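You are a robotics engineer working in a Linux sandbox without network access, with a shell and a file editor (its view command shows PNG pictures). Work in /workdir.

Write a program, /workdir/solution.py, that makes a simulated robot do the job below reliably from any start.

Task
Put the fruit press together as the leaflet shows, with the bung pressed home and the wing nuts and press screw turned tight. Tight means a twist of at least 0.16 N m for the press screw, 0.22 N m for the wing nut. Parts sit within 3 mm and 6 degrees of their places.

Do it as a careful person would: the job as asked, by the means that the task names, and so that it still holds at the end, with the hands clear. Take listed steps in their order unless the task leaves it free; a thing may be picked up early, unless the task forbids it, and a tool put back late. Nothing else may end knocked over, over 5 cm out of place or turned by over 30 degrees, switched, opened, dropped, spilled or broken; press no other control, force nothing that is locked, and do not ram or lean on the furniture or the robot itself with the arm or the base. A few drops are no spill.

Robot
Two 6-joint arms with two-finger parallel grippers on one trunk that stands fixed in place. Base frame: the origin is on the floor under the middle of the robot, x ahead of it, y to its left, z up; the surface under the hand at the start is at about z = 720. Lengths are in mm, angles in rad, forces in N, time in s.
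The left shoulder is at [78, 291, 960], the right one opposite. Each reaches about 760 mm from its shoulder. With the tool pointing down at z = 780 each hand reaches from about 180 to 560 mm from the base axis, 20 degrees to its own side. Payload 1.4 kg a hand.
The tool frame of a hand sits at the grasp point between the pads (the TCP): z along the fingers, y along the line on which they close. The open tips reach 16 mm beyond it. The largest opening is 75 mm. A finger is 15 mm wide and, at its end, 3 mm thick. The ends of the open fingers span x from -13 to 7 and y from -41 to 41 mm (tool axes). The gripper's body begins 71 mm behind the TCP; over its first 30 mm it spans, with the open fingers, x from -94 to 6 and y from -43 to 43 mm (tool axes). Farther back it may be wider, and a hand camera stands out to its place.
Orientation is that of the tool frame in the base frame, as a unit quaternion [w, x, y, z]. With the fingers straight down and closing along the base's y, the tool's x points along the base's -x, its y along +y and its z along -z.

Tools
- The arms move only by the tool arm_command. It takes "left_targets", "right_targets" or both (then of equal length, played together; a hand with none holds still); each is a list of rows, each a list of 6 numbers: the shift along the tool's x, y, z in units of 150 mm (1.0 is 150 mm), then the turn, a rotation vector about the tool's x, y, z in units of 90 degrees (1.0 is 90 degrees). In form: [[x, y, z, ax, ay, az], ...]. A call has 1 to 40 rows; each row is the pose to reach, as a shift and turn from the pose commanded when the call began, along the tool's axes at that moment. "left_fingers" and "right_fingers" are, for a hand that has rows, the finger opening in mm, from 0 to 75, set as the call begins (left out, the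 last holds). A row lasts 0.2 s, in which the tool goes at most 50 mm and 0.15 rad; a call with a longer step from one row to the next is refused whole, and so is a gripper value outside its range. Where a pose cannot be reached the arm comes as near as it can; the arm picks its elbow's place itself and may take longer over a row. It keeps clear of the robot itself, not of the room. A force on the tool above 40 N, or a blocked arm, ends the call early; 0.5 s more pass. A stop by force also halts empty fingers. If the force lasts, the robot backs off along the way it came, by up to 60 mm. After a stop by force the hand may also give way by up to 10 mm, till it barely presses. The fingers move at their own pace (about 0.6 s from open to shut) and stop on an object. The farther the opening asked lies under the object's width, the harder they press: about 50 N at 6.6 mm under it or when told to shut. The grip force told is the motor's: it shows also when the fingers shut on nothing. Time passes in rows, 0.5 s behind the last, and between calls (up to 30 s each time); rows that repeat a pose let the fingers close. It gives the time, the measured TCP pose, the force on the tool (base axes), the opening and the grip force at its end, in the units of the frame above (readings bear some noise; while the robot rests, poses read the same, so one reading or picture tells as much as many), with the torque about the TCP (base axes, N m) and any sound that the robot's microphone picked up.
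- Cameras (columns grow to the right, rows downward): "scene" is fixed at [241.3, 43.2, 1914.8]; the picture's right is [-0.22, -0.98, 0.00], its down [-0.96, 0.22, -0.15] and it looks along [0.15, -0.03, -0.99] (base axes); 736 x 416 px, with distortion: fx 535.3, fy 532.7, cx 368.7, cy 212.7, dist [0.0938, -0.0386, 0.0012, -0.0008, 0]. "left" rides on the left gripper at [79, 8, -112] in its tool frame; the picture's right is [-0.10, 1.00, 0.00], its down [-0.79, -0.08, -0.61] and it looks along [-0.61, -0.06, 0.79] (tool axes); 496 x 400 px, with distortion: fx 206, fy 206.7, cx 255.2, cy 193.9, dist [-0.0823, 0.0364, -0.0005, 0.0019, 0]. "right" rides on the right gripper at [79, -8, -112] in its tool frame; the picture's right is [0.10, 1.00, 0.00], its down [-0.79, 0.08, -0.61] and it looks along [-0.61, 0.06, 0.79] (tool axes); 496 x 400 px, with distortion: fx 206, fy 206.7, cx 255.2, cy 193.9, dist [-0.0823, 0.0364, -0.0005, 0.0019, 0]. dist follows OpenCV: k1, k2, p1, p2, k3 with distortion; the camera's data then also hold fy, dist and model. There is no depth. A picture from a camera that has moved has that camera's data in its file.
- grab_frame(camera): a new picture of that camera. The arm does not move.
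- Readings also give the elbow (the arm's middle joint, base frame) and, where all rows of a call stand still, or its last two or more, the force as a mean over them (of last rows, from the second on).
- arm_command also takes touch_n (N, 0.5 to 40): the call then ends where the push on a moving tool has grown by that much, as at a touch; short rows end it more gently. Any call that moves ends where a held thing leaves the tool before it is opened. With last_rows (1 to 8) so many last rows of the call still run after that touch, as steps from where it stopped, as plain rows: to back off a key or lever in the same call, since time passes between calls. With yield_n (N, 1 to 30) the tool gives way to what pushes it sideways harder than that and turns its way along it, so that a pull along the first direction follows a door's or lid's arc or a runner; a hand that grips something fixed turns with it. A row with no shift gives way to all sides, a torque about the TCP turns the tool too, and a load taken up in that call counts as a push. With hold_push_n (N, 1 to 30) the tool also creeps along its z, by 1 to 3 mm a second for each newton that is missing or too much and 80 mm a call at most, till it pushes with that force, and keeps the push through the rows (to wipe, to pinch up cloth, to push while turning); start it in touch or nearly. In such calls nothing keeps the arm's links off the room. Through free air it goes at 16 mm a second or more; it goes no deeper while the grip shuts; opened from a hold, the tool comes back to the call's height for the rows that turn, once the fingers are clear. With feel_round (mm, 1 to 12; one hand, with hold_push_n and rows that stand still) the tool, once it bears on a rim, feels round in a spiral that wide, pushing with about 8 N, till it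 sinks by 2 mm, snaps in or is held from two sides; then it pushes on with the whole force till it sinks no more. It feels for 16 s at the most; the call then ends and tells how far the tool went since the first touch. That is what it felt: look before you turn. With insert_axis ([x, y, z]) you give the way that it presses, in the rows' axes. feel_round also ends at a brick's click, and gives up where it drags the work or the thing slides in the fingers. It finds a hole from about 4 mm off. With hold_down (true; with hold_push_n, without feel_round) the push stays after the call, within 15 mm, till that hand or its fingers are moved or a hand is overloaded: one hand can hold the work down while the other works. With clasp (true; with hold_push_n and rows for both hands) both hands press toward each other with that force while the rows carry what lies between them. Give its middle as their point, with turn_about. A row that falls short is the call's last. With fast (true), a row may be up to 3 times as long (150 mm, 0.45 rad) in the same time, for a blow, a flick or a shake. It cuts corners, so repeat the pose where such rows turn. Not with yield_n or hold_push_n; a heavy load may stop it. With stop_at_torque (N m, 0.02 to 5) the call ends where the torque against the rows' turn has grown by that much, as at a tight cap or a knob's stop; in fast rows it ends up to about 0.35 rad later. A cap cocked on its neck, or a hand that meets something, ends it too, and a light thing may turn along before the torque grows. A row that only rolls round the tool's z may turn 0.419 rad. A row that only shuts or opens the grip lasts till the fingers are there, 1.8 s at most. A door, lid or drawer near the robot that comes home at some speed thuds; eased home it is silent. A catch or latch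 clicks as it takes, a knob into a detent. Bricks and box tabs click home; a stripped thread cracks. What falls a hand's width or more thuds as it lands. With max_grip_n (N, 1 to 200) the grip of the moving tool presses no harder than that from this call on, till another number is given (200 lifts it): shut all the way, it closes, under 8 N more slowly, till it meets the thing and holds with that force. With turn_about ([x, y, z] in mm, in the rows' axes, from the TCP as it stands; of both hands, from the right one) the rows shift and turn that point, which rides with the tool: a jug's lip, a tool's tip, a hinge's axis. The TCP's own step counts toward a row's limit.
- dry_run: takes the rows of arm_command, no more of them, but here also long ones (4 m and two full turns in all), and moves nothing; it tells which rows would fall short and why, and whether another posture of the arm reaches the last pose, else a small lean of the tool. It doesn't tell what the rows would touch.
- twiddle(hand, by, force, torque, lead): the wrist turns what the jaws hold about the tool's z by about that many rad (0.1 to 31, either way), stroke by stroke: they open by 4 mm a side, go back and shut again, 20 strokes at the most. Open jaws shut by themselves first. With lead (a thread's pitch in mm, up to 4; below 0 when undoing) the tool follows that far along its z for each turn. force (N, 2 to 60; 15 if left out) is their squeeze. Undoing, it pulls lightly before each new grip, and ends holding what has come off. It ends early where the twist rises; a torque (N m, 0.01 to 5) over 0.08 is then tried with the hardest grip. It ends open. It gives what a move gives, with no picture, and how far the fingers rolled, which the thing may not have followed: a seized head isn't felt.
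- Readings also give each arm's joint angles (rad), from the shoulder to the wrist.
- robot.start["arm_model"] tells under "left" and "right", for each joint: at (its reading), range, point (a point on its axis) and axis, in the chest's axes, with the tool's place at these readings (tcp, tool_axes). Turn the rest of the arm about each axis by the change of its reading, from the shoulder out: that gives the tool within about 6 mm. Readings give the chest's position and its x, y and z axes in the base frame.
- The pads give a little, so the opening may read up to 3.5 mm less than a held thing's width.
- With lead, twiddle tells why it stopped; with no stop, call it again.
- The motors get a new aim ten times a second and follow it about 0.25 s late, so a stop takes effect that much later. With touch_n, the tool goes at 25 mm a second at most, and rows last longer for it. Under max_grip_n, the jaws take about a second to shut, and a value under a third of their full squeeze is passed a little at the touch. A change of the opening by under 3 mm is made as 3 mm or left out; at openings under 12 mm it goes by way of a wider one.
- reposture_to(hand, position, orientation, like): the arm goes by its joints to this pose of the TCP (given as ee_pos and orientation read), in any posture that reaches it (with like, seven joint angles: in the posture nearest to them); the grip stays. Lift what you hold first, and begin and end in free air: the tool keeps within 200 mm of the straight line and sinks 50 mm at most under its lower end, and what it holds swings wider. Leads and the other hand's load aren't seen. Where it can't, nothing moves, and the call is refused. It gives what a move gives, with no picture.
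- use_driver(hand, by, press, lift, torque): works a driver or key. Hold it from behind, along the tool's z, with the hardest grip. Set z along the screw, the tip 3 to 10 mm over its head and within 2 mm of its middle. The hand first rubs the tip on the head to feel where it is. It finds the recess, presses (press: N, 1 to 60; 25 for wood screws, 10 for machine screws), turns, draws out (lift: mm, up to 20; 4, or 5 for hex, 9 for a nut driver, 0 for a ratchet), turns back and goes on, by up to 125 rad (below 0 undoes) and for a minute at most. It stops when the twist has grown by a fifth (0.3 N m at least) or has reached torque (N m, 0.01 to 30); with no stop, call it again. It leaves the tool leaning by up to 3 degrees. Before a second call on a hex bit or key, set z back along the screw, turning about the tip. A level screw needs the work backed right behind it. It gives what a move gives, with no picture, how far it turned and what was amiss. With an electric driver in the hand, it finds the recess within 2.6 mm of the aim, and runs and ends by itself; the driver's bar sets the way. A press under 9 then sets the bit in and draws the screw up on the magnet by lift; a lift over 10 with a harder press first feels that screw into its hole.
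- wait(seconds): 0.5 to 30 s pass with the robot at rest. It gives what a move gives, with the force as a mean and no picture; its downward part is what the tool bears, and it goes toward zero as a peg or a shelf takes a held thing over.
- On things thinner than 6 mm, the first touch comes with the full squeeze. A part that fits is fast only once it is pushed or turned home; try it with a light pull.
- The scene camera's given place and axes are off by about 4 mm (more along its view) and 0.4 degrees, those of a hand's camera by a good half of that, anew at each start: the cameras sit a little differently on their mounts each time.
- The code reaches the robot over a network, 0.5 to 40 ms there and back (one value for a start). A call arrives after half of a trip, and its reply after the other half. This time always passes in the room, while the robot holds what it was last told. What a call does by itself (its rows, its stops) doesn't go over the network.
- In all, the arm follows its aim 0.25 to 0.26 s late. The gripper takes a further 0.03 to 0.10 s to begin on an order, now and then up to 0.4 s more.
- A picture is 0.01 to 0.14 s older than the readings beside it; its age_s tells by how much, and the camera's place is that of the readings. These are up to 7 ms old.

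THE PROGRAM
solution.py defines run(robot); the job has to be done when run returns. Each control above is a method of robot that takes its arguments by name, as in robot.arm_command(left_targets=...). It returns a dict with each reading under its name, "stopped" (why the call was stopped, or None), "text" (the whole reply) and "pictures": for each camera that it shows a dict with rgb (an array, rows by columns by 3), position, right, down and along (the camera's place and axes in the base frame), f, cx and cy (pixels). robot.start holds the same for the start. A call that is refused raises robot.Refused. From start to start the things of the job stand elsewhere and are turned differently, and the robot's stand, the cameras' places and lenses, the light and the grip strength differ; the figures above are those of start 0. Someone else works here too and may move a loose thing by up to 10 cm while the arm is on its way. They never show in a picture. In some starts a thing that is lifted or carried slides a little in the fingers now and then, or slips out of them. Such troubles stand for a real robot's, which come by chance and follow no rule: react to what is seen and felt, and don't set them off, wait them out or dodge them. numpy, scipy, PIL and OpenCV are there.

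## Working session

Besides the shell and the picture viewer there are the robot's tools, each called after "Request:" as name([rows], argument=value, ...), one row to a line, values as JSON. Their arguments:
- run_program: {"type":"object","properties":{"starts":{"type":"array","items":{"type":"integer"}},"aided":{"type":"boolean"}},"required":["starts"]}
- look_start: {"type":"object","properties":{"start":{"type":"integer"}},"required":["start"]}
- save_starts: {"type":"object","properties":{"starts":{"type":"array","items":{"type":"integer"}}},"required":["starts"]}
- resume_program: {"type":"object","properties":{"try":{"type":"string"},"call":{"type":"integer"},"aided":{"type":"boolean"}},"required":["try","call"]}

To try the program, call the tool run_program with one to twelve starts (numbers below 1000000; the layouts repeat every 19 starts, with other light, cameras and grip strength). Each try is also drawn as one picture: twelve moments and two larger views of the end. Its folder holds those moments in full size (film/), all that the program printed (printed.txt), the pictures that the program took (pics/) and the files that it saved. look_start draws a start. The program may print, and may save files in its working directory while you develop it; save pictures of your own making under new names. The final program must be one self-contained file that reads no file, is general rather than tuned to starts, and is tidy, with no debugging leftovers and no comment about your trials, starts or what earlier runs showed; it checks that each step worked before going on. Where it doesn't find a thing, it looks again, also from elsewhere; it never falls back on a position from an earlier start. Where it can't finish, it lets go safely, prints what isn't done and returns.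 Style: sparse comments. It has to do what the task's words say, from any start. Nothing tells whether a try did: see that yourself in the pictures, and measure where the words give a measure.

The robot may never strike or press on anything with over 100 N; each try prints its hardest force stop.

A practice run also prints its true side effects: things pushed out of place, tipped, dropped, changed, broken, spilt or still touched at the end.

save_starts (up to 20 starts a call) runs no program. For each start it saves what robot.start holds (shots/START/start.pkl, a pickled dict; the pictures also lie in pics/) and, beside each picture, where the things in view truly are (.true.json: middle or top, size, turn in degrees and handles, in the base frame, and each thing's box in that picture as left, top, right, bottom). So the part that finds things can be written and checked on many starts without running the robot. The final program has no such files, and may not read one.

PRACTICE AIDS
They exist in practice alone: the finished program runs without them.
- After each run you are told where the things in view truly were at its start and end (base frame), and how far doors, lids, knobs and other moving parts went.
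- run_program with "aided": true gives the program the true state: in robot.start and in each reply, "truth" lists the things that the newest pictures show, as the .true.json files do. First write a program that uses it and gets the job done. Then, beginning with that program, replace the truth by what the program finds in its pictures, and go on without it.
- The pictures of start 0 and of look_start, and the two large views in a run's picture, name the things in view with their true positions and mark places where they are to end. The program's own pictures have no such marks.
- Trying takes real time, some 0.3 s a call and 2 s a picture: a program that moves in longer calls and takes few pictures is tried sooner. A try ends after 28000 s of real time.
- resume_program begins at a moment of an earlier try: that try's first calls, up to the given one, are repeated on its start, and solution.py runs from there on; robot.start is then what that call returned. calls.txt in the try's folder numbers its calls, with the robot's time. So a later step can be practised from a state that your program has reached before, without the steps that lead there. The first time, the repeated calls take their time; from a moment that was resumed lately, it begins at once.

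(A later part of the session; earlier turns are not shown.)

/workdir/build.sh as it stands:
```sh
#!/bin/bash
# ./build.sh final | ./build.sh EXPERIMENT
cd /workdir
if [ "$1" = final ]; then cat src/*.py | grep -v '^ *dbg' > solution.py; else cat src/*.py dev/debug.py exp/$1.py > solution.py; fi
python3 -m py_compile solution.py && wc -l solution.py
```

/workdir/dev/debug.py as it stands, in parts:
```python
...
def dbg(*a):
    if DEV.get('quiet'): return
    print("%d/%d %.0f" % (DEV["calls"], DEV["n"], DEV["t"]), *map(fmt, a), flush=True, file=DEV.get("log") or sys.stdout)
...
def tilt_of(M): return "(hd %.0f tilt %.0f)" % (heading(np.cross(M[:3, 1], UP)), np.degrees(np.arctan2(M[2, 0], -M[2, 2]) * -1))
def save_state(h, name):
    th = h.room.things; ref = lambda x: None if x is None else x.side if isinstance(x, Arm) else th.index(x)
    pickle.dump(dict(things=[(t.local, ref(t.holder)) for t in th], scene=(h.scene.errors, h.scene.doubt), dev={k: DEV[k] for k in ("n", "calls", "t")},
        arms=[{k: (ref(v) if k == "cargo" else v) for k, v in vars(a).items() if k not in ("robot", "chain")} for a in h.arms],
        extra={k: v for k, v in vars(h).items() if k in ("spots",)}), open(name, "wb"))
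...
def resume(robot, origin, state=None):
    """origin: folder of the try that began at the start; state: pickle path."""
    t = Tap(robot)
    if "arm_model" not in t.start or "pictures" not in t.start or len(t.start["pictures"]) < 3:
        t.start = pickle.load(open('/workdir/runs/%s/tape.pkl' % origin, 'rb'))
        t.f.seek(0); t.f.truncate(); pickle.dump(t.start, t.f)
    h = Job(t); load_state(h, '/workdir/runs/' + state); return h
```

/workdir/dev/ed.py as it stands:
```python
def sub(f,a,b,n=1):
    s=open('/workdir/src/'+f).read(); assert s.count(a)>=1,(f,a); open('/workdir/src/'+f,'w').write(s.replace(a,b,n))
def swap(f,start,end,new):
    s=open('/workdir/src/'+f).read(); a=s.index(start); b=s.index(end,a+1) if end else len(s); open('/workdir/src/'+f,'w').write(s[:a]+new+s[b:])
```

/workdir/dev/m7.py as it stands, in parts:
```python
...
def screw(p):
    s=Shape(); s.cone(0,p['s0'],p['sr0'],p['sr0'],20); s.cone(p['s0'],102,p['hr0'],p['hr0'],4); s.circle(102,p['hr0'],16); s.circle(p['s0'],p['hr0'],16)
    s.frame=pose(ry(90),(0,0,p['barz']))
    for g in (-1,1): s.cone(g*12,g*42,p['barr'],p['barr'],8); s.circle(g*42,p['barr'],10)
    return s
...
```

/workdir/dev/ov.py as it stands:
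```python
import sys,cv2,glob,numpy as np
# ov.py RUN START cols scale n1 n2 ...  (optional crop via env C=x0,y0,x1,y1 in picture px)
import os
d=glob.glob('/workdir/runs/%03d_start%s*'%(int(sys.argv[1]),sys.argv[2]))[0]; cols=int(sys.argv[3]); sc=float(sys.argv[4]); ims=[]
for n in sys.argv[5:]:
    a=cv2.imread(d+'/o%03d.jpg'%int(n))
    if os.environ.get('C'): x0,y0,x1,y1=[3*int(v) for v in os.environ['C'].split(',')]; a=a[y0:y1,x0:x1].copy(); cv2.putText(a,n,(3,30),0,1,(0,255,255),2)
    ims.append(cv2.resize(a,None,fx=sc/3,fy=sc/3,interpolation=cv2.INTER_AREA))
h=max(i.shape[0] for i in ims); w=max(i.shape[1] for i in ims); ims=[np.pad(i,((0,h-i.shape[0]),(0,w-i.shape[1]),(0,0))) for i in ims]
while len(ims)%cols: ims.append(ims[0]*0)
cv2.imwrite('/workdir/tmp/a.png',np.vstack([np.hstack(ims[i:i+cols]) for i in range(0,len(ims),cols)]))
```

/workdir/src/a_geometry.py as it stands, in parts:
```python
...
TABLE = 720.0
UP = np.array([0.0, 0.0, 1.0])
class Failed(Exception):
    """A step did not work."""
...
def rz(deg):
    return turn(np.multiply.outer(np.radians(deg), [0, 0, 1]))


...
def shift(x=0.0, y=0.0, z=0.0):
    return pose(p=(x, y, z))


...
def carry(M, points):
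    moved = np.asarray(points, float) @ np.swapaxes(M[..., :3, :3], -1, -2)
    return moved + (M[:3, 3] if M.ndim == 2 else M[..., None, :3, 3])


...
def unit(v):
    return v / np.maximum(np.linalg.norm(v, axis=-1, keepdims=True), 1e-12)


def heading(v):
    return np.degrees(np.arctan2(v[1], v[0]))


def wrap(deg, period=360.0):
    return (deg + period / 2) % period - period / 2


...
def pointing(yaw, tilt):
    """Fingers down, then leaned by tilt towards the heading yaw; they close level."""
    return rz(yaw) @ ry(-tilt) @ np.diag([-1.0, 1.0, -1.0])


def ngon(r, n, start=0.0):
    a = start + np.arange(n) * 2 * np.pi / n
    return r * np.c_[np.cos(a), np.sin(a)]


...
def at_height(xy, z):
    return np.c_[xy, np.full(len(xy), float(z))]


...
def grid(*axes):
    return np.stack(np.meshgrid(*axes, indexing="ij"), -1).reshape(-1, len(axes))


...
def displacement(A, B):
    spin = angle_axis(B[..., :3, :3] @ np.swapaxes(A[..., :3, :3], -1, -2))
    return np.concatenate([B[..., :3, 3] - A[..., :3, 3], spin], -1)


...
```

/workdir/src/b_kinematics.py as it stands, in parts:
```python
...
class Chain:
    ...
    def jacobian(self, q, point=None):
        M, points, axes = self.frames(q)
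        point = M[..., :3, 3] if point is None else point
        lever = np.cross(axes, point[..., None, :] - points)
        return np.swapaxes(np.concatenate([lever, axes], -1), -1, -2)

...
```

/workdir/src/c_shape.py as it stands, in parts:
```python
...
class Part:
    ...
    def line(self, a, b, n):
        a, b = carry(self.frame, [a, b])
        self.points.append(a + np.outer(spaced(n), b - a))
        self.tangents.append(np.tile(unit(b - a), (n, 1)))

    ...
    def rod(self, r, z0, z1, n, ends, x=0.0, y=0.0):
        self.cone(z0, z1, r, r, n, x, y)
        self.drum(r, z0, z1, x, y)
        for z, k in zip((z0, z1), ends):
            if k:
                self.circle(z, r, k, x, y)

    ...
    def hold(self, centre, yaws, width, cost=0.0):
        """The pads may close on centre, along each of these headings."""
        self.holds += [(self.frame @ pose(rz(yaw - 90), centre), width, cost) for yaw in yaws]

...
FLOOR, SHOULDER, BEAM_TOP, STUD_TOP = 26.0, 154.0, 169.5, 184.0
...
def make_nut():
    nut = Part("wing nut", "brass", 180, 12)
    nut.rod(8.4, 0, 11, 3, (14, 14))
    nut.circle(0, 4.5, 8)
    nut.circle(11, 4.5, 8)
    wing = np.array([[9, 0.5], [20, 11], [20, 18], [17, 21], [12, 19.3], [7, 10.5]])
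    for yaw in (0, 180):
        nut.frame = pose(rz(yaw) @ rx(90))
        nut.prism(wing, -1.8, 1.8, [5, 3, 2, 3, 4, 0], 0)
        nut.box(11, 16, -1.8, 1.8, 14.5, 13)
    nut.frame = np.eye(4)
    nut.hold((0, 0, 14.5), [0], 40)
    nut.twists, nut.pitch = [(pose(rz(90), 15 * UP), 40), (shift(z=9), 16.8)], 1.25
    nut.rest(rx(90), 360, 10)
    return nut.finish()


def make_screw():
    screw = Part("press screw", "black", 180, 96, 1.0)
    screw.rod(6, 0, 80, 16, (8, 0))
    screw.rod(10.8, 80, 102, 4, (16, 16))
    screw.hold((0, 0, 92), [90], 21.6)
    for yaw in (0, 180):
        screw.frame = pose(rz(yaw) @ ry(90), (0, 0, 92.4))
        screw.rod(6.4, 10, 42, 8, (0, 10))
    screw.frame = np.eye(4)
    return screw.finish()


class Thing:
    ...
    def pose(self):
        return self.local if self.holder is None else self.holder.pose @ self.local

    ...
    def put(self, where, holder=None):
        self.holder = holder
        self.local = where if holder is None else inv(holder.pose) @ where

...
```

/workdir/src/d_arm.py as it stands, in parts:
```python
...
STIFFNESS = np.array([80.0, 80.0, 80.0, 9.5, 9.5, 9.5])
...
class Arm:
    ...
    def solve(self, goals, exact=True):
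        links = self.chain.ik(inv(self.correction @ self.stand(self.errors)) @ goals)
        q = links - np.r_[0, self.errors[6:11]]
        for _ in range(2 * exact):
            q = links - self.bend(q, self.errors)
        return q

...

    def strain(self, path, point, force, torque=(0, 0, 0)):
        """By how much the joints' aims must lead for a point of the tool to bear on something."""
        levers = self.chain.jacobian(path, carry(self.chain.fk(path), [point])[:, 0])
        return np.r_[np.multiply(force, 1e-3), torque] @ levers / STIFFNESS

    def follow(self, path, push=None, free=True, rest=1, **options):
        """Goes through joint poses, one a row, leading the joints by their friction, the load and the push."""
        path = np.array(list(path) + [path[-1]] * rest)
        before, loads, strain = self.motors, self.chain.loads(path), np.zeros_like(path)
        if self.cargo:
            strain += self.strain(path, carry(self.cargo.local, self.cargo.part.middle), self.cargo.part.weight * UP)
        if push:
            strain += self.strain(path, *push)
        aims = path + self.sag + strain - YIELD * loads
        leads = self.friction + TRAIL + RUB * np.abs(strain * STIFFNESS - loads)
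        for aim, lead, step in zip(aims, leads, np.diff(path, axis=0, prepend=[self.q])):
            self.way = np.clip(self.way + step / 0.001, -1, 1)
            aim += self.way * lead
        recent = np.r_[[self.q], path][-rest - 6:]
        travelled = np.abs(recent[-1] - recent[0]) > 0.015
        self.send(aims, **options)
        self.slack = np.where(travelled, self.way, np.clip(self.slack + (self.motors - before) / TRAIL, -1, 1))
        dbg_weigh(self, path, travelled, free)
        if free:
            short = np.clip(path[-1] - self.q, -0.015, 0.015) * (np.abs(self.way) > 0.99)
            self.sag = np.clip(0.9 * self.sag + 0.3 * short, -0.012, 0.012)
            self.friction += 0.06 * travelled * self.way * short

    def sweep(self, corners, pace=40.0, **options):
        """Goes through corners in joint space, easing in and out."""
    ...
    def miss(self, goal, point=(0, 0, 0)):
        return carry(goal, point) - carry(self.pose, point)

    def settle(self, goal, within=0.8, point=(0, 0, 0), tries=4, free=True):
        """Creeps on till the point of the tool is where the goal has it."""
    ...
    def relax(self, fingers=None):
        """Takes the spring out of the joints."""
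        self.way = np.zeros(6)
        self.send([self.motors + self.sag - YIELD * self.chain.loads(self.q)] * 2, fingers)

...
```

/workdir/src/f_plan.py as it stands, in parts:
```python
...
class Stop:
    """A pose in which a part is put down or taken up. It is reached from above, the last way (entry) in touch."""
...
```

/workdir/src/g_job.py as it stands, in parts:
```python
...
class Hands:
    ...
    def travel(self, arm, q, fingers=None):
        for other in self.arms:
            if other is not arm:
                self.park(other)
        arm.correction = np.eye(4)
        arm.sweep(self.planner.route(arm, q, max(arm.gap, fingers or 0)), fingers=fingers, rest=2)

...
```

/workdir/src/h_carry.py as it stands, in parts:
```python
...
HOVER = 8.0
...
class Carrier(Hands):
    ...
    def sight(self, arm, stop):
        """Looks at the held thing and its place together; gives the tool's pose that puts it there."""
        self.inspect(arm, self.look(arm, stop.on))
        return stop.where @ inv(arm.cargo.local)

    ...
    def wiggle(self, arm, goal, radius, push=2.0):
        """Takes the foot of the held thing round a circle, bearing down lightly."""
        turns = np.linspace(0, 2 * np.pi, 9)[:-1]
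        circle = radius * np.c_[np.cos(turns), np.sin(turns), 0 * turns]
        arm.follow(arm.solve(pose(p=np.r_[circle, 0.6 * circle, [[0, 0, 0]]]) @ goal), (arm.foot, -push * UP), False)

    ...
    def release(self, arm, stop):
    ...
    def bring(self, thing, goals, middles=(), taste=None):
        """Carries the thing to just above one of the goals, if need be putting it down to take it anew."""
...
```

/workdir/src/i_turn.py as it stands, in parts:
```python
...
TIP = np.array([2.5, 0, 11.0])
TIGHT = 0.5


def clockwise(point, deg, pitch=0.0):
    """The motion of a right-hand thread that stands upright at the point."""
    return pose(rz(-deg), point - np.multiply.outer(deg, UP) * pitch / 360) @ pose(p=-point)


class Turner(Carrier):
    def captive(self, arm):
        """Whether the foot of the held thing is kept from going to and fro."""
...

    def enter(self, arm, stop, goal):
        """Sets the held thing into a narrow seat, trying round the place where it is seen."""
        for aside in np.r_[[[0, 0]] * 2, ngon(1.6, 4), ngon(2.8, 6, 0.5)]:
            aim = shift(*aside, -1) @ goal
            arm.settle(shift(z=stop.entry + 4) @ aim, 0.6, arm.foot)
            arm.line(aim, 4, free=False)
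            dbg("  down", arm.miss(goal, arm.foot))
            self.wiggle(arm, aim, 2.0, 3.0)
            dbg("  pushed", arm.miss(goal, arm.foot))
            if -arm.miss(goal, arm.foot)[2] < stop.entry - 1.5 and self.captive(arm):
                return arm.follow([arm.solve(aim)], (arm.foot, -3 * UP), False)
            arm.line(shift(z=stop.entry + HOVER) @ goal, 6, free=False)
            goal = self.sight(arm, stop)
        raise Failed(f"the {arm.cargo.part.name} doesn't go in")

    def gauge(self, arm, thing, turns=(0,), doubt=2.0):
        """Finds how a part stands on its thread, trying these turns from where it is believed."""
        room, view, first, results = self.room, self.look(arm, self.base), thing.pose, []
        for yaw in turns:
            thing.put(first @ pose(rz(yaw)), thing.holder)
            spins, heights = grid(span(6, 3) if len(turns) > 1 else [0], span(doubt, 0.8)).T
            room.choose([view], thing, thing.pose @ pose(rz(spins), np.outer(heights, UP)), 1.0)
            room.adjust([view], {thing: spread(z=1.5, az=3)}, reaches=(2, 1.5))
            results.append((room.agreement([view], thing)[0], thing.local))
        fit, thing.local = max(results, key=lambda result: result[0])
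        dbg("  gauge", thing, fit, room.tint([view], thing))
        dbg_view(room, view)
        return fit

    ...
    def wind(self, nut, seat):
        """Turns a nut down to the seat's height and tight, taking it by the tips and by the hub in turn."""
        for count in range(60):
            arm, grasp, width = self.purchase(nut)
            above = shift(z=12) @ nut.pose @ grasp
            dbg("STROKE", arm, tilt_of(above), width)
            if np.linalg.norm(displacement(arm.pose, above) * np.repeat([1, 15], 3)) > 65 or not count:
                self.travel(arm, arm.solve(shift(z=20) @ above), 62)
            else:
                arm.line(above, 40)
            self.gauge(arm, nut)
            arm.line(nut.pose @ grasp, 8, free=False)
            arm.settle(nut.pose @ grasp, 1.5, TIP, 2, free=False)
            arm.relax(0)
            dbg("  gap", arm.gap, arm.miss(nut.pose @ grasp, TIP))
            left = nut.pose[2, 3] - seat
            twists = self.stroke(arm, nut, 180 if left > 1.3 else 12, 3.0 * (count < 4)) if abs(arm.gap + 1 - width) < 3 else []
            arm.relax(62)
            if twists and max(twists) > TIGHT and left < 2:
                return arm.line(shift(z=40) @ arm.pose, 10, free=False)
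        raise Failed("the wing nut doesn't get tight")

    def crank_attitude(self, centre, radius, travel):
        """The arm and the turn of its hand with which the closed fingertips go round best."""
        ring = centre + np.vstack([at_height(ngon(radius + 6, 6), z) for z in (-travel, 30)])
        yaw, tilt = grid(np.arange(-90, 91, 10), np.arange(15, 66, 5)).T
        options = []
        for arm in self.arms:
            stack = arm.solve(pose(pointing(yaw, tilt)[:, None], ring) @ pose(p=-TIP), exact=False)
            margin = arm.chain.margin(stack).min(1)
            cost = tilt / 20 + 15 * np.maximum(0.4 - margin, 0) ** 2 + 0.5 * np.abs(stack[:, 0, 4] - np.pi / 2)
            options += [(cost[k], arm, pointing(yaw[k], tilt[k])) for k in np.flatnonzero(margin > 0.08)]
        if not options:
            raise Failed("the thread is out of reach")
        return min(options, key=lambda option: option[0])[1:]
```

```bash
cd /workdir; f=runs/033_start15/log.txt; grep -v 'camera\|STROKE\|gauge\|  gap .*\[\|twist\|weigh' $f | cut -d' ' -f1,3- | cut -c1-150; grep 'STROKE\|gauge\|  gap .*\[' $f | cut -d' ' -f3- | sed 's/wing nut//;s/slant 0.0//;s/STROKE//' | paste - - - | tr -s ' \t' ' ' | awk 'NR<5||NR%5==0'; grep -B5 'SAVE nut' $f | cut -c1-80
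```

```text
145/41 plan wing nut 3.17 carries 1 right tilts (hd 47 tilt 15) (hd -0 tilt 105) width 40 to [495.5 200.1 896.8 yaw 89.8 slant 0.0]
148/42   spot wing nut[384.9 -147.6 728.5 yaw 138.5 slant 90.0] 0.66 77 0.80
150/43   spot wing nut[384.8 -148.0 728.5 yaw 139.0 slant 90.0] 0.65 78 0.68
156/43   at grasp [-0.2  -0.26  0.49]
157/43   gap 38.90 40
160/44   in hand [ 0.46 -0.02  0.14  0.02  0.47 -0.04] 0.64 0.62 66
162/45   in hand [ 0.08 -0.28  0.12 -0.11 -0.31 -0.2 ] 0.63 0.63 56
162/45   off [-7.34  1.97 -0.05]
166/46   in hand [ 0.02 -0.    0.02  0.04  0.59  0.02] 0.53 0.53 65
166/46   off [ 1.33 -0.63  1.68]
170/46   settled [0.57 0.2  2.95]
175/46   down [-3.98  0.15 -8.8 ]
176/46   pushed [-3.91  0.75 -7.69]
178/47   in hand [-0.08  0.07 -0.01 -0.03  0.37 -0.11] 0.64 0.65 57
183/47   down [-1.79 -0.37 -7.89]
184/47   pushed [-1.56 -0.33 -5.6 ]
186/48   in hand [ 0.11 -0.11  0.01  0.06 -0.12 -0.07] 0.65 0.65 58
187/48   down [-2.15 -1.8  -8.51]
188/48   pushed [-2.95 -3.17 -7.15]
190/49   in hand [-0.17 -0.02 -0.1   0.09  0.12  0.14] 0.66 0.67 57
195/49   down [-2.13  0.21 -7.78]
196/49   pushed [-2.02 -0.97 -6.35]
198/50   in hand [ 0.12  0.18 -0.12 -0.05 -0.03 -0.13] 0.68 0.68 58
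203/50   down [1.12 0.4  1.86]
204/50   pushed [1.27 0.55 3.93]
206/50   play [-0.02  0.93 -0.25]
211/51 PLACED wing nut[495.4 200.0 896.9 yaw 89.4 slant 0.3] [-0.12  0.17  0.15 -0.09  0.31 -0.37] 0.74 51
211/51 PLACED wing nut[495.7 200.5 907.9 yaw 89.7 slant 1.3] [ 0.37 -0.15 11.12  1.28 -0.02 -0.05] 0.32 73
288/63 FAILED the way is out of reach
295/64 FAILED the way is out of reach
301/65 FAILED the way is out of reach
308/66 FAILED the way is out of reach
314/67 FAILED the way is out of reach
334/68 FAILED the way is out of reach
354/69 FAILED the way is out of reach
 left (hd -0 tilt 15) 40 gauge [495.5 200.1 897.0 yaw 90.1 ] 0.51 0.22 gap 38.90 [ 0.09 2.15 -0.75]
 left (hd -7 tilt 15) 16.80 gauge [495.5 200.1 895.3 yaw -7.7 ] 0.58 0.37 gap 15.90 [ 0.45 -0.86 0.55]
 left (hd -7 tilt 15) 40 gauge [495.5 200.1 895.1 yaw -97.3 ] 0.56 0.27 gap 38.90 [ 0.97 -0.6 -1.82]
 left (hd 1 tilt 15) 16.80 gauge [495.5 200.1 895.0 yaw -179.4 ] 0.58 0.48 gap 15.90 [-0.46 -0.95 -1.72]
 left (hd -6 tilt 15) 40 gauge [495.5 200.1 894.4 yaw 83.3 ] 0.58 0.27 gap 38.90 [ 0. 0.66 -0.55]
 left (hd -5 tilt 15) 16.80 gauge [495.5 200.1 892.6 yaw -5.3 ] 0.54 0.39 gap 15.90 [-0.01 -0.1 -0.35]
 gauge [495.5 200.1 892.0 yaw -100.1 ] 0.46 0.43 gap 15.70 [-0.28 -1. 0.94] left (hd 81 tilt 15) 16.80
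 left (hd 83 tilt 15) 16.80 gauge [495.5 200.1 889.5 yaw -96.8 ] 0.42 0.39 gap 15.90 [-0.12 2.31 0.59]
```

```bash
cd /workdir; f=runs/033_start15/log.txt; grep -n 'STROKE\|FAILED' $f | cut -d' ' -f1,3- | sed -n '9,30p' | paste - - | cut -c1-130; tail -22 $f | cut -c1-130; C=130,100,370,320 python3 dev/ov.py 33 15 3 2 44 46 50 51 52 53
```

```text
81:262/59 STROKE left (hd -4 tilt 15) 40	86:270/60 STROKE left (hd -5 tilt 15) 16.80
91:276/61 STROKE left (hd -5 tilt 15) 40	96:282/62 STROKE left (hd -4 tilt 15) 16.80
101:288/63 STROKE left (hd 79 tilt 15) 16.80	102:288/63 FAILED the way is out of reach
103:288/63 STROKE left (hd 79 tilt 15) 16.80	108:295/64 STROKE left (hd 80 tilt 15) 16.80
109:295/64 FAILED the way is out of reach	110:295/64 STROKE left (hd 80 tilt 15) 16.80
115:301/65 STROKE left (hd 81 tilt 15) 16.80	116:301/65 FAILED the way is out of reach
117:301/65 STROKE left (hd 81 tilt 15) 16.80	122:308/66 STROKE left (hd 82 tilt 15) 16.80
123:308/66 FAILED the way is out of reach	124:308/66 STROKE left (hd 82 tilt 15) 16.80
129:314/67 STROKE left (hd 82 tilt 15) 16.80	130:314/67 FAILED the way is out of reach
131:314/67 STROKE left (hd 82 tilt 15) 16.80	150:334/68 STROKE left (hd 83 tilt 15) 16.80
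151:334/68 FAILED the way is out of reach	152:334/68 STROKE left (hd 83 tilt 15) 16.80
334/68 565 FAILED the way is out of reach
334/68 565 STROKE left (hd 83 tilt 15) 16.80
336/69 572   camera [-0.16 -1.14 -0.1 ] [ 0.05  0.1  -0.18] 81.00 87.03 {}
336/69 572   gauge wing nut[495.5 200.1 889.5 yaw -96.8 slant 0.0] 0.42 0.39
338/69 575   gap 15.90 [-0.12  2.31  0.59]
339/69 576   twist 12.00 0.03 -0.51 15.90
340/69 577   twist 24.00 0.07 -0.70 15.90
341/69 578   twist 36.00 0.05 -0.57 15.90
342/69 579   twist 48.00 0.09 -0.64 15.90
343/69 580   twist 60.00 0.05 -0.62 15.90
344/69 582   twist 72.00 0.06 -0.49 15.90
345/69 583   twist 84.00 0.03 -0.50 15.90
346/69 584   twist 96.00 0.07 -0.79 15.90
347/69 585   twist 108.00 0.09 -0.37 15.90
348/69 586   twist 120.00 0.04 -0.53 15.90
349/69 587   twist 132.00 0.08 -0.44 15.90
350/69 588   twist 144.00 0.08 -0.31 15.90
351/69 590   twist 156.00 0.05 -0.28 15.90
352/69 591   twist 168.00 0.04 -0.40 15.90
353/69 592   twist 180.00 0.21 -1.12 15.70
354/69 593 STROKE left (hd 84 tilt 15) 16.80
354/69 593 FAILED the way is out of reach
```

View /workdir/tmp/a.png

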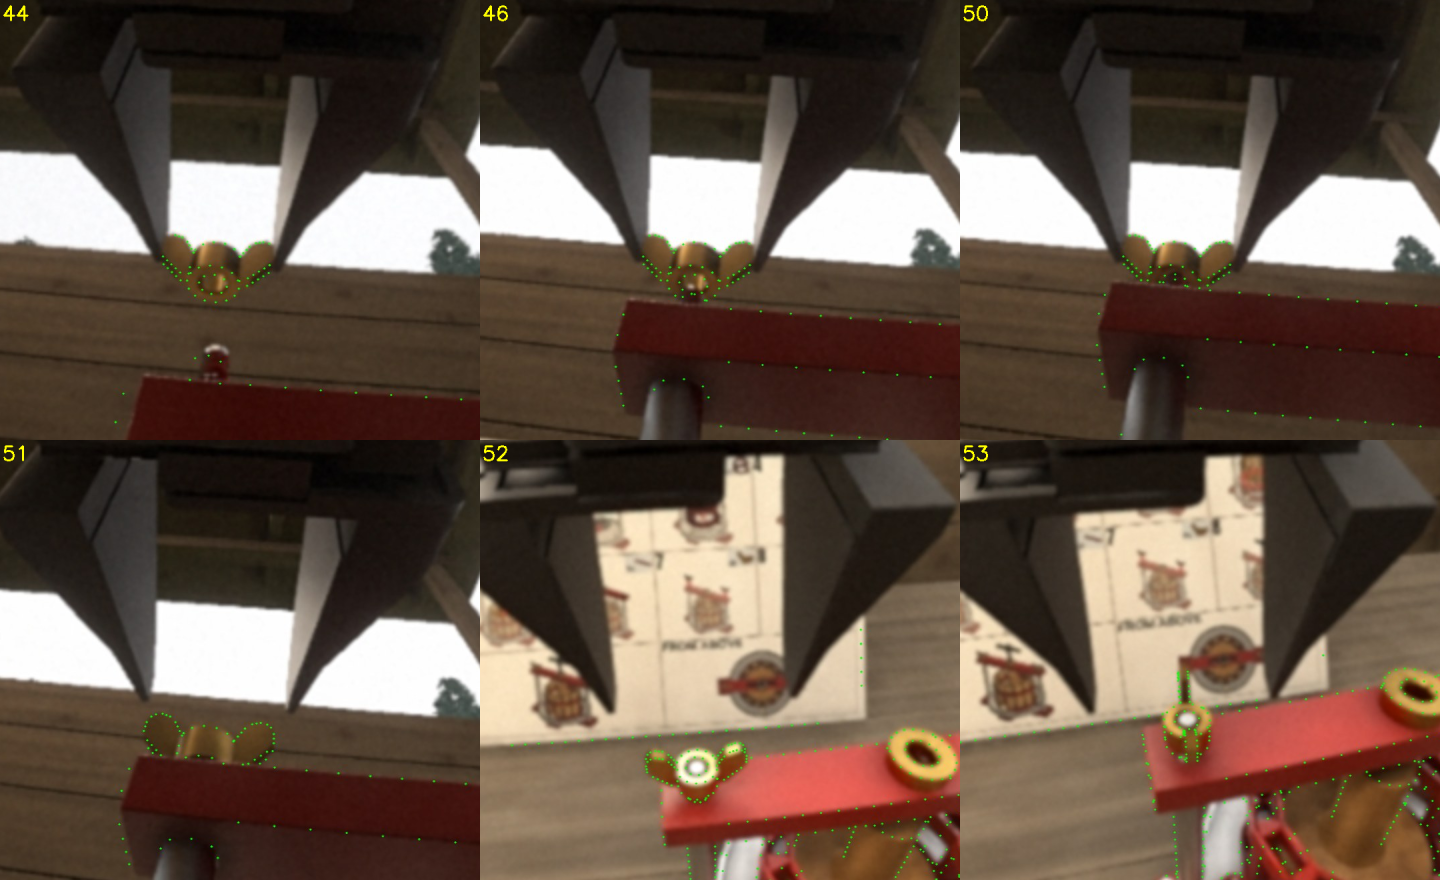

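```bash
cd /workdir; PYTHONPATH=dev python3 - <<'EOF'
from ed import *
sub('d_arm.py','''        return np.r_[np.multiply(force, 1e-3), torque] @ levers / STIFFNESS
''','''        return (1e-3 * np.asarray(force)[..., None] * levers[:, :3]).sum(1) / STIFFNESS
''')
sub('d_arm.py','def strain(self, path, point, force, torque=(0, 0, 0)):','def strain(self, path, point, force):')
sub('d_arm.py','''        path = np.array(list(path) + [path[-1]] * rest)
        before, loads, strain = self.motors, self.chain.loads(path), np.zeros_like(path)
        if self.cargo:
            strain += self.strain(path, carry(self.cargo.local, self.cargo.part.middle), self.cargo.part.weight * UP)
        if push:
            strain += self.strain(path, *push)
''','''        path = np.array(path)
        strain = self.strain(path, *push) if push else np.zeros_like(path)
        if self.cargo:
            strain += self.strain(path, carry(self.cargo.local, self.cargo.part.middle), self.cargo.part.weight * UP)
        path, strain = (np.r_[rows, [rows[-1]] * rest] for rows in (path, strain))
        before, loads = self.motors, self.chain.loads(path)
''')
swap('i_turn.py','    def enter','    def gauge','''    def enter(self, arm, stop, goal):
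        """Sets the held thing into a narrow seat, feeling for it in a spiral with the lightest touch."""
        share = np.linspace(0, 1, 36)
        for radius in (2.0, 3.0, 4.0, 3.0, 5.0):
            touch = shift(z=stop.entry - 3) @ goal
            arm.line(touch, 4, free=False)
            dbg("  down", arm.miss(goal, arm.foot))
            if -arm.miss(goal, arm.foot)[2] > stop.entry - 4:
                centre = np.clip(0.5 * arm.miss(touch, arm.foot), -2, 2) * [1, 1, 0]
                spiral = rz(1260 * share) @ [radius, 0, 0] * np.sqrt(share)[:, None] - 2 * np.outer(share, UP)
                arm.follow(arm.solve(pose(p=centre + spiral) @ touch), free=False)
                dbg("  felt", arm.miss(goal, arm.foot))
            self.wiggle(arm, goal, 1.5, 3.0)
            dbg("  pushed", arm.miss(goal, arm.foot))
            if -arm.miss(goal, arm.foot)[2] < stop.entry - 1.5 and self.captive(arm):
                return arm.follow([arm.solve(goal)], (arm.foot, -3 * UP), False)
            above = shift(z=stop.entry + HOVER)
            arm.line(above @ goal, 6, free=False)
            goal = self.sight(arm, stop)
            arm.settle(above @ goal, 0.7, arm.foot)
        raise Failed(f"the {arm.cargo.part.name} doesn't go in")

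''')
sub('i_turn.py','''            if np.linalg.norm(displacement(arm.pose, above) * np.repeat([1, 15], 3)) > 65 or not count:
                self.travel(arm, arm.solve(shift(z=20) @ above), 62)
            else:
                arm.line(above, 40)
''','''            if np.linalg.norm(arm.miss(above)) > 40:
                self.travel(arm, arm.solve(shift(z=20) @ above), 62)
            else:
                back = wrap(heading(above[:3, 1]) - heading(arm.pose[:3, 1]) - 90) + 90
                arm.sweep(arm.solve(clockwise(nut.middle, back * np.linspace(0.9, 0, 10)) @ above))
''')
sub('i_turn.py','for count in range(60):','for count in range(60):')
swap('i_turn.py','    def crank_attitude',None,'''    def crank_attitude(self, centre):
        """The arm and the turn of its hand with which the closed fingertips go round the centre best."""
        ring = centre + np.vstack([at_height(ngon(CRANK + 10, 6), z) for z in (-10, 10)])
        yaw, tilt = grid(np.arange(-90, 91, 10), np.arange(15, 66, 5)).T
        options = []
        for arm in self.arms:
            stack = arm.solve(pose(pointing(yaw, tilt)[:, None], ring) @ pose(p=-TIP), exact=False)
            margin = arm.chain.margin(stack).min(1)
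            cost = tilt / 10 + 15 * np.maximum(0.35 - margin, 0) ** 2 + 0.5 * np.abs(stack[:, 0, 4] - np.pi / 2)
            options += [(cost[k], arm, pointing(yaw[k], tilt[k])) for k in np.flatnonzero(margin > 0.08)]
        if not options:
            raise Failed("the screw is out of reach")
        return min(options, key=lambda option: option[0])[1:]

    def crank(self, screw, seat):
        """Turns the screw down to the seat's height and tight, with the closed fingertips on its bar."""
        def tip_at(angle, height):
            return pose(R, centre + rz(angle) @ [CRANK, 0, 0] + np.multiply.outer(height + BAR - 7, UP)) @ pose(p=-TIP)

        force, arm = 1.0, None
        for _ in range(16):
            other, R = self.crank_attitude(carry(screw.pose, BAR * UP))
            centre = (screw.pose[:3, 3] + 6 * R[:, 2]) * [1, 1, 0]
            near = heading(-R[:, 2])
            above = pose(p=-20 * unit(R[:, 2] * [1, 1, 0]) + 28 * UP) @ tip_at(near, screw.pose[2, 3])
            if other is arm:
                arm.line(above, 20)
            else:
                arm = other
                self.travel(arm, arm.solve(above), 0)
            self.gauge(arm, screw, np.arange(0, 180, 15), 4)
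            angle, height = near + wrap(heading(screw.pose[:3, 0]) + 90 - near, 180), screw.pose[2, 3]
            dbg("CRANK", arm, tilt_of(pose(R)), angle, height - seat)
            arm.line(tip_at(angle, height + 28), 20)
            arm.line(tip_at(angle, height), 10)
            stop = max(height - 12, seat + 2) if height > seat + 4 else height - 4
            while height > stop and force < 9:
                step = 180 if height > seat + 3 and force < 4 else 20
                angles = angle - np.linspace(0, step, step // 20 + 1)[1:]
                heights = height - (angle - angles) * screw.part.pitch / 360
                path, pushes = tip_at(angles, heights), force * rz(angles) @ [0, -1, 0]
                arm.follow(arm.solve(path), (TIP, pushes), False)
                lag = wrap(heading(carry(arm.pose, TIP) - centre) - angles[-1])
                give = arm.chain.jacobian(arm.q, carry(arm.pose, TIP))[:3].T @ rz(angles[-1]) @ [0, -1, 0]
                force = max(force + 0.7 * np.radians(lag) * CRANK / (1e-3 * give ** 2 @ (1 / STIFFNESS)), 0.5)
                dbg("  crank", wrap(angles[-1]), heights[-1] - seat, "lag", lag, "force", force, arm.miss(path[-1], TIP), np.linalg.norm((carry(arm.pose, TIP) - screw.pose[:3, 3])[:2]), arm.force)
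                angle, height = angles[-1] + lag, heights[-1] + lag * screw.part.pitch / 360
            arm.relax()
            arm.line(tip_at(angle + 15, height + 28), 10, free=False)
            screw.put(shift(z=height - screw.pose[2, 3]) @ screw.pose, screw.holder)
            if force >= 9:
                return
        raise Failed("the press screw doesn't get tight")
''')
sub('i_turn.py','TIGHT = 0.5\n','TIGHT = 0.5\nCRANK, BAR = 33.0, 92.4\n')
sub('c_shape.py','''    screw.hold((0, 0, 92), [90], 21.6)
''','''    screw.hold((0, 0, 92), [90], 21.6)
    screw.twists, screw.pitch = [(shift(z=92), 21.6)], 3.0
''')
open('/workdir/src/j_steps.py','a').write('''
    def fit_screw(self):
        if self.screw.holder is not self.base:
            goals = [Stop(pose(rz(yaw), (0, 0, SHOULDER + 19)), self.base, 7) for yaw in range(0, 360, 15)]
            arm, stop, goal = self.bring(self.screw, goals, (), upright_hand)
            self.enter(arm, stop, goal)
            self.release(arm, stop)
            dbg("SAVE screw"); save_state(self, "screw.pkl")
        self.crank(self.screw, TABLE + FLOOR + 108)
''')
EOF
cat > exp/e6.py <<'EOF'

def run(robot):
    h=resume(robot,'024_start15','032_start15/s24.pkl'); arm=h.left
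    arm.relax(62); arm.line(shift(z=45)@arm.pose,10,free=False)
    h.fit_screw(); save_state(h,'end.pkl')
EOF
./build.sh e6; grep 'SAVE 24' runs/032_start15/log.txt
```

```text
2222 solution.py
490/76 728 SAVE 24
```

Request:
resume_program(try="032_start15", call=490)

```text
start 15: the program crashed; ended at 732 s after 2 calls; force stops 0; side effects: none; picture: runs/034_start15/film.png
truly, at the start (base frame, mm): strainer disc middle [362.0, 477.0, 730.0], turned -93.0 degrees; basket cage middle [527.0, 370.0, 756.0], turned -107.0 degrees; stave middle [496.0, -82.0, 773.0], turned 0.0 degrees; stave middle [496.0, -124.0, 773.0], turned 0.0 degrees; stave middle [496.0, -166.0, 773.0], turned 0.0 degrees; stave middle [496.0, -208.0, 773.0], turned 0.0 degrees; stave middle [540.0, -82.0, 773.0], turned 0.0 degrees; stave middle [540.0, -124.0, 773.0], turned 0.0 degrees; stave middle [540.0, -166.0, 773.0], turned 0.0 degrees; stave middle [540.0, -208.0, 773.0], turned 0.0 degrees; stave middle [584.0, -82.0, 773.0], turned 0.0 degrees; stave middle [584.0, -124.0, 773.0], turned 0.0 degrees; stave middle [584.0, -166.0, 773.0], turned 0.0 degrees; stave middle [584.0, -208.0, 773.0], turned 0.0 degrees; press ram middle [339.0, 316.0, 764.0], turned -107.0 degrees; cross beam middle [349.0, 46.0, 733.0], turned -83.0 degrees
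truly, at the end (base frame, mm): strainer disc middle [495.0, 110.0, 756.0], turned -89.0 degrees; basket cage middle [495.0, 111.0, 782.0], turned 90.0 degrees; stave middle [496.0, -82.0, 773.0], turned 0.0 degrees; stave middle [496.0, -124.0, 773.0], turned 0.0 degrees; stave middle [496.0, -166.0, 773.0], turned 0.0 degrees; stave middle [496.0, -208.0, 773.0], turned 0.0 degrees; stave middle [540.0, -82.0, 773.0], turned 0.0 degrees; stave middle [540.0, -124.0, 773.0], turned 0.0 degrees; stave middle [540.0, -166.0, 773.0], turned 0.0 degrees; stave middle [540.0, -208.0, 773.0], turned 0.0 degrees; stave middle [584.0, -82.0, 773.0], turned 0.0 degrees; stave middle [584.0, -124.0, 773.0], turned 0.0 degrees; stave middle [584.0, -166.0, 773.0], turned 0.0 degrees; stave middle [584.0, -208.0, 773.0], turned 0.0 degrees; press ram middle [496.0, 111.0, 810.0], turned -105.0 degrees; cross beam middle [495.0, 109.0, 887.0], turned -90.0 degrees
solution.py:2090: RuntimeWarning: invalid value encountered in arccos
  return np.maximum(np.degrees(np.arccos(-tools[:, 2, 2])) - 45, 0) / 15
Traceback (most recent call last):
  File "solution.py", line 2222, in run
    h.fit_screw(); save_state(h,'end.pkl')
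    ~~~~~~~~~~~^^
  File "solution.py", line 2144, in fit_screw
    arm, stop, goal = self.bring(self.screw, goals, (), upright_hand)
                      ~~~~~~~~~~^^^^^^^^^^^^^^^^^^^^^^^^^^^^^^^^^^^^^
  File "solution.py", line 1860, in bring
    raise Failed(f"no way to carry the {thing.part.name}")
<run_path>.Failed: no way to carry the press screw
```

```bash
cd /workdir; f=$(ls -d runs/*|tail -1)/log.txt; echo $f; grep -v 'camera\|weigh' $f | cut -d' ' -f1,3- | cut -c1-150 | head -100
```

```text
runs/034_start15/log.txt
```

```bash
cd /workdir; PYTHONPATH=dev python3 - <<'EOF'
from ed import *
sub('j_steps.py','np.arccos(-tools[:, 2, 2])','np.arccos(np.clip(-tools[:, 2, 2], -1, 1))')
EOF
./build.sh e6
```

```text
2222 solution.py
```

Request:
resume_program(try="032_start15", call=490)

```text
start 15: the program crashed; ended at 789 s after 37 calls; force stops 0; side effects: none; picture: runs/035_start15/film.png
truly, at the start (base frame, mm): strainer disc middle [362.0, 477.0, 730.0], turned -93.0 degrees; basket cage middle [527.0, 370.0, 756.0], turned -107.0 degrees; stave middle [496.0, -82.0, 773.0], turned 0.0 degrees; stave middle [496.0, -124.0, 773.0], turned 0.0 degrees; stave middle [496.0, -166.0, 773.0], turned 0.0 degrees; stave middle [496.0, -208.0, 773.0], turned 0.0 degrees; stave middle [540.0, -82.0, 773.0], turned 0.0 degrees; stave middle [540.0, -124.0, 773.0], turned 0.0 degrees; stave middle [540.0, -166.0, 773.0], turned 0.0 degrees; stave middle [540.0, -208.0, 773.0], turned 0.0 degrees; stave middle [584.0, -82.0, 773.0], turned 0.0 degrees; stave middle [584.0, -124.0, 773.0], turned 0.0 degrees; stave middle [584.0, -166.0, 773.0], turned 0.0 degrees; stave middle [584.0, -208.0, 773.0], turned 0.0 degrees;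 press ram middle [339.0, 316.0, 764.0], turned -107.0 degrees; cross beam middle [349.0, 46.0, 733.0], turned -83.0 degrees
truly, at the end (base frame, mm): strainer disc middle [495.0, 110.0, 756.0], turned -89.0 degrees; basket cage middle [495.0, 111.0, 782.0], turned 90.0 degrees; stave middle [496.0, -82.0, 773.0], turned 0.0 degrees; stave middle [496.0, -124.0, 773.0], turned 0.0 degrees; stave middle [496.0, -166.0, 773.0], turned 0.0 degrees; stave middle [496.0, -208.0, 773.0], turned 0.0 degrees; stave middle [540.0, -82.0, 773.0], turned 0.0 degrees; stave middle [540.0, -124.0, 773.0], turned 0.0 degrees; stave middle [540.0, -166.0, 773.0], turned 0.0 degrees; stave middle [540.0, -208.0, 773.0], turned 0.0 degrees; stave middle [584.0, -82.0, 773.0], turned 0.0 degrees; stave middle [584.0, -124.0, 773.0], turned 0.0 degrees; stave middle [584.0, -166.0, 773.0], turned 0.0 degrees; stave middle [584.0, -208.0, 773.0], turned 0.0 degrees; press ram middle [496.0, 111.0, 810.0], turned -105.0 degrees; cross beam middle [495.0, 109.0, 887.0], turned -90.0 degrees
Traceback (most recent call last):
  File "solution.py", line 2222, in run
    h.fit_screw(); save_state(h,'end.pkl')
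    ~~~~~~~~~~~^^
  File "solution.py", line 2146, in fit_screw
    self.release(arm, stop)
    ~~~~~~~~~~~~^^^^^^^^^^^
  File "solution.py", line 1849, in release
    self.check(self.look(arm, stop.on), thing, stop.entry)
    ~~~~~~~~~~^^^^^^^^^^^^^^^^^^^^^^^^^^^^^^^^^^^^^^^^^^^^
  File "solution.py", line 1890, in check
    raise Failed(f"the {thing.part.name} is not in its place")
<run_path>.Failed: the press screw is not in its place
```

```bash
cd /workdir; f=$(ls -d runs/*|tail -1)/log.txt; echo $f; grep -v 'camera\|weigh' $f | cut -d' ' -f1,3- | cut -c1-150 | head -100
```

```text
runs/035_start15/log.txt
492/76 plan press screw 2.12 carries 1 right tilts (hd 90 tilt 45) (hd 45 tilt 45) width 21.60 to [495.1 100.1 892.8 yaw 44.8 slant 0.0]
495/77   spot press screw[388.4 -230.9 723.2 yaw 90.1 slant 0.2] 0.67 50 0.40
497/78   spot press screw[388.0 -229.9 723.2 yaw 90.7 slant 0.3] 0.54 72 0.03
502/78   at grasp [1.74 0.26 2.26]
503/78   gap 20.80 21.60
506/79   in hand [-0.25 -0.06  0.24 -0.15  0.97  0.1 ] 0.38 0.38 63
508/80   in hand [0.14 0.03 0.23 0.2  0.55 0.06] 0.37 0.39 64
508/80   off [-5.61  7.74  5.12]
513/81   in hand [-0.14 -0.3   0.28 -0.18  0.34  0.12] 0.37 0.41 60
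513/81   off [-0.02 -1.93  0.88]
517/81   settled [-0.27  0.1  -2.11]
518/81   down [-1.78 -0.59 -4.28]
519/81   felt [-1.07  1.76  1.01]
520/81   pushed [ 3.16  3.15 17.59]
522/81   play [-1.4   0.76 -0.26]
527/82 PLACED press screw[495.1 100.1 892.3 yaw 45.4 slant 0.3] [ 0.01 -0.03 -0.49 -0.28 -0.01  0.62] 0.20 91
527/82 PLACED press screw[495.0 100.3 911.7 yaw 44.3 slant 0.2] [ 0.01  0.16 18.93  0.17  0.02 -0.42] 0.21 84
```

```bash
cd /workdir; C=110,90,390,400 python3 dev/ov.py 35 15 3 1.7 78 81 82
```

```text
(no output)
```

View /workdir/tmp/a.png

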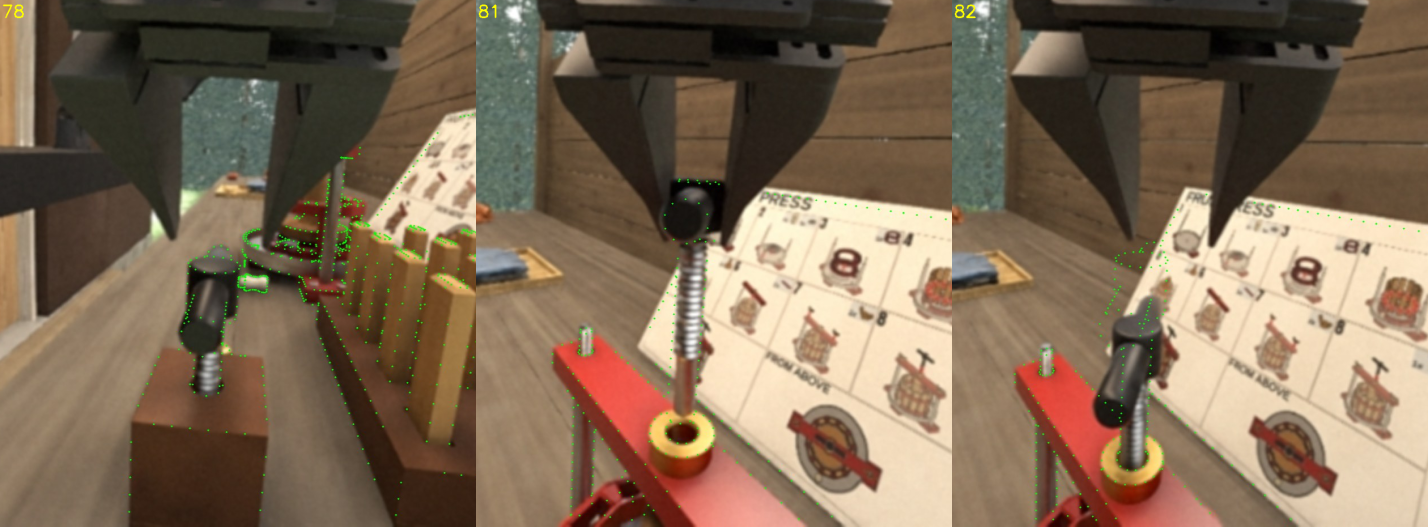

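```bash
cd /workdir; PYTHONPATH=dev python3 - <<'EOF'
from ed import *
sub('c_shape.py','''    screw.rod(6, 0, 80, 16, (8, 0))
''','''    screw.rod(5.2, 0, 24, 8, (8, 0))
    screw.rod(6, 24, 80, 6, (0, 0))
''')
swap('i_turn.py','    def enter','    def gauge','''    def enter(self, arm, stop, goal):
        """Sets the held thing into a narrow seat, feeling for it in a spiral with the lightest touch."""
        share = np.linspace(0, 1, 36)
        for radius in (2.0, 3.0, 4.0, 3.0, 5.0):
            mouth = shift(z=stop.entry) @ goal
            arm.line(shift(z=-3) @ mouth, 4, free=False)
            dbg("  down", arm.miss(mouth, arm.foot))
            if arm.miss(mouth, arm.foot)[2] < 4:
                centre = np.clip(0.5 * arm.miss(mouth, arm.foot), -2, 2) * [1, 1, 0]
                spiral = rz(1260 * share) @ [radius, 0, 0] * np.sqrt(share)[:, None] - np.outer(3 + 2 * share, UP)
                arm.follow(arm.solve(pose(p=centre + spiral) @ mouth), free=False)
                dbg("  felt", arm.miss(mouth, arm.foot))
            self.wiggle(arm, shift(z=-7) @ mouth, 1.5, 2.0)
            dbg("  pushed", arm.miss(mouth, arm.foot))
            if arm.miss(mouth, arm.foot)[2] > 1.5 and self.captive(arm):
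                arm.line(goal, 6, free=False)
                self.wiggle(arm, goal, 1.0, 3.0)
                return dbg("  home", arm.miss(mouth, arm.foot))
            arm.line(shift(z=HOVER) @ mouth, 6, free=False)
            goal = self.sight(arm, stop)
            arm.settle(shift(z=stop.entry + HOVER) @ goal, 0.7, arm.foot)
        raise Failed(f"the {arm.cargo.part.name} doesn't go in")

''')
sub('i_turn.py','''                return dbg("  home", arm.miss(mouth, arm.foot))
''','''                dbg("  home", arm.miss(mouth, arm.foot))
                return
''')
sub('j_steps.py','(0, 0, SHOULDER + 19)), self.base, 7)','(0, 0, SHOULDER + 1)), self.base, 25)')
EOF
./build.sh e6
```

```text
2225 solution.py
```

Request:
resume_program(try="032_start15", call=490)

```text
start 15: the program crashed; ended at 780 s after 32 calls; force stops 0; side effects: none; picture: runs/036_start15/film.png
truly, at the start (base frame, mm): strainer disc middle [362.0, 477.0, 730.0], turned -93.0 degrees; basket cage middle [527.0, 370.0, 756.0], turned -107.0 degrees; stave middle [496.0, -82.0, 773.0], turned 0.0 degrees; stave middle [496.0, -124.0, 773.0], turned 0.0 degrees; stave middle [496.0, -166.0, 773.0], turned 0.0 degrees; stave middle [496.0, -208.0, 773.0], turned 0.0 degrees; stave middle [540.0, -82.0, 773.0], turned 0.0 degrees; stave middle [540.0, -124.0, 773.0], turned 0.0 degrees; stave middle [540.0, -166.0, 773.0], turned 0.0 degrees; stave middle [540.0, -208.0, 773.0], turned 0.0 degrees; stave middle [584.0, -82.0, 773.0], turned 0.0 degrees; stave middle [584.0, -124.0, 773.0], turned 0.0 degrees; stave middle [584.0, -166.0, 773.0], turned 0.0 degrees; stave middle [584.0, -208.0, 773.0], turned 0.0 degrees; press ram middle [339.0, 316.0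, 764.0], turned -107.0 degrees; cross beam middle [349.0, 46.0, 733.0], turned -83.0 degrees
truly, at the end (base frame, mm): strainer disc middle [495.0, 110.0, 756.0], turned -89.0 degrees; basket cage middle [495.0, 111.0, 782.0], turned 90.0 degrees; stave middle [496.0, -82.0, 773.0], turned 0.0 degrees; stave middle [496.0, -124.0, 773.0], turned 0.0 degrees; stave middle [496.0, -166.0, 773.0], turned 0.0 degrees; stave middle [496.0, -208.0, 773.0], turned 0.0 degrees; stave middle [540.0, -82.0, 773.0], turned 0.0 degrees; stave middle [540.0, -124.0, 773.0], turned 0.0 degrees; stave middle [540.0, -166.0, 773.0], turned 0.0 degrees; stave middle [540.0, -208.0, 773.0], turned 0.0 degrees; stave middle [584.0, -82.0, 773.0], turned 0.0 degrees; stave middle [584.0, -124.0, 773.0], turned 0.0 degrees; stave middle [584.0, -166.0, 773.0], turned 0.0 degrees; stave middle [584.0, -208.0, 773.0], turned 0.0 degrees; press ram middle [496.0, 111.0, 810.0], turned -105.0 degrees; cross beam middle [495.0, 109.0, 887.0], turned -90.0 degrees
Traceback (most recent call last):
  File "solution.py", line 2225, in run
    h.fit_screw(); save_state(h,'end.pkl')
    ~~~~~~~~~~~^^
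  File "solution.py", line 2149, in fit_screw
    self.release(arm, stop)
    ~~~~~~~~~~~~^^^^^^^^^^^
  File "solution.py", line 1850, in release
    self.check(self.look(arm, stop.on), thing, stop.entry)
    ~~~~~~~~~~^^^^^^^^^^^^^^^^^^^^^^^^^^^^^^^^^^^^^^^^^^^^
  File "solution.py", line 1891, in check
    raise Failed(f"the {thing.part.name} is not in its place")
<run_path>.Failed: the press screw is not in its place
```

```bash
cd /workdir; f=$(ls -d runs/*|tail -1)/log.txt; echo $f; grep -v 'camera\|weigh' $f | cut -d' ' -f1,3- | cut -c1-150 | sed -n '6,100p'
```

```text
runs/036_start15/log.txt
504/79   in hand [-0.46 -0.35  0.06  0.23 -1.27  0.13] 0.39 0.42 72
506/80   in hand [ 0.01 -0.25  0.02 -0.26 -0.07  0.01] 0.55 0.52 72
506/80   off [-3.95  4.08  4.33]
511/81   in hand [ 0.1  -0.1   0.04 -0.18  0.31 -0.07] 0.57 0.43 72
511/81   off [1.44 0.53 2.13]
512/81   settled [-0.01 -0.25 -0.54]
513/81   down [-0.8   0.64  5.49]
514/81   pushed [ 0.88  0.77 13.94]
516/81   play [-2.3   2.17 -0.43]
518/81   home [-1.07  2.3  34.71]
522/82 PLACED press screw[495.1 100.2 875.1 yaw 45.5 slant 0.1] [ 0.07  0.08  0.27 -0.09  0.09  0.75] 0.26 75
522/82 PLACED press screw[494.8 100.4 883.6 yaw 44.6 slant 0.7] [-0.02  0.38  8.83  0.22  0.71 -0.17] 0.29 76
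```

```bash
cd /workdir; C=160,190,340,400 python3 dev/ov.py 36 15 3 2.6 81 82
```

```text
(no output)
```

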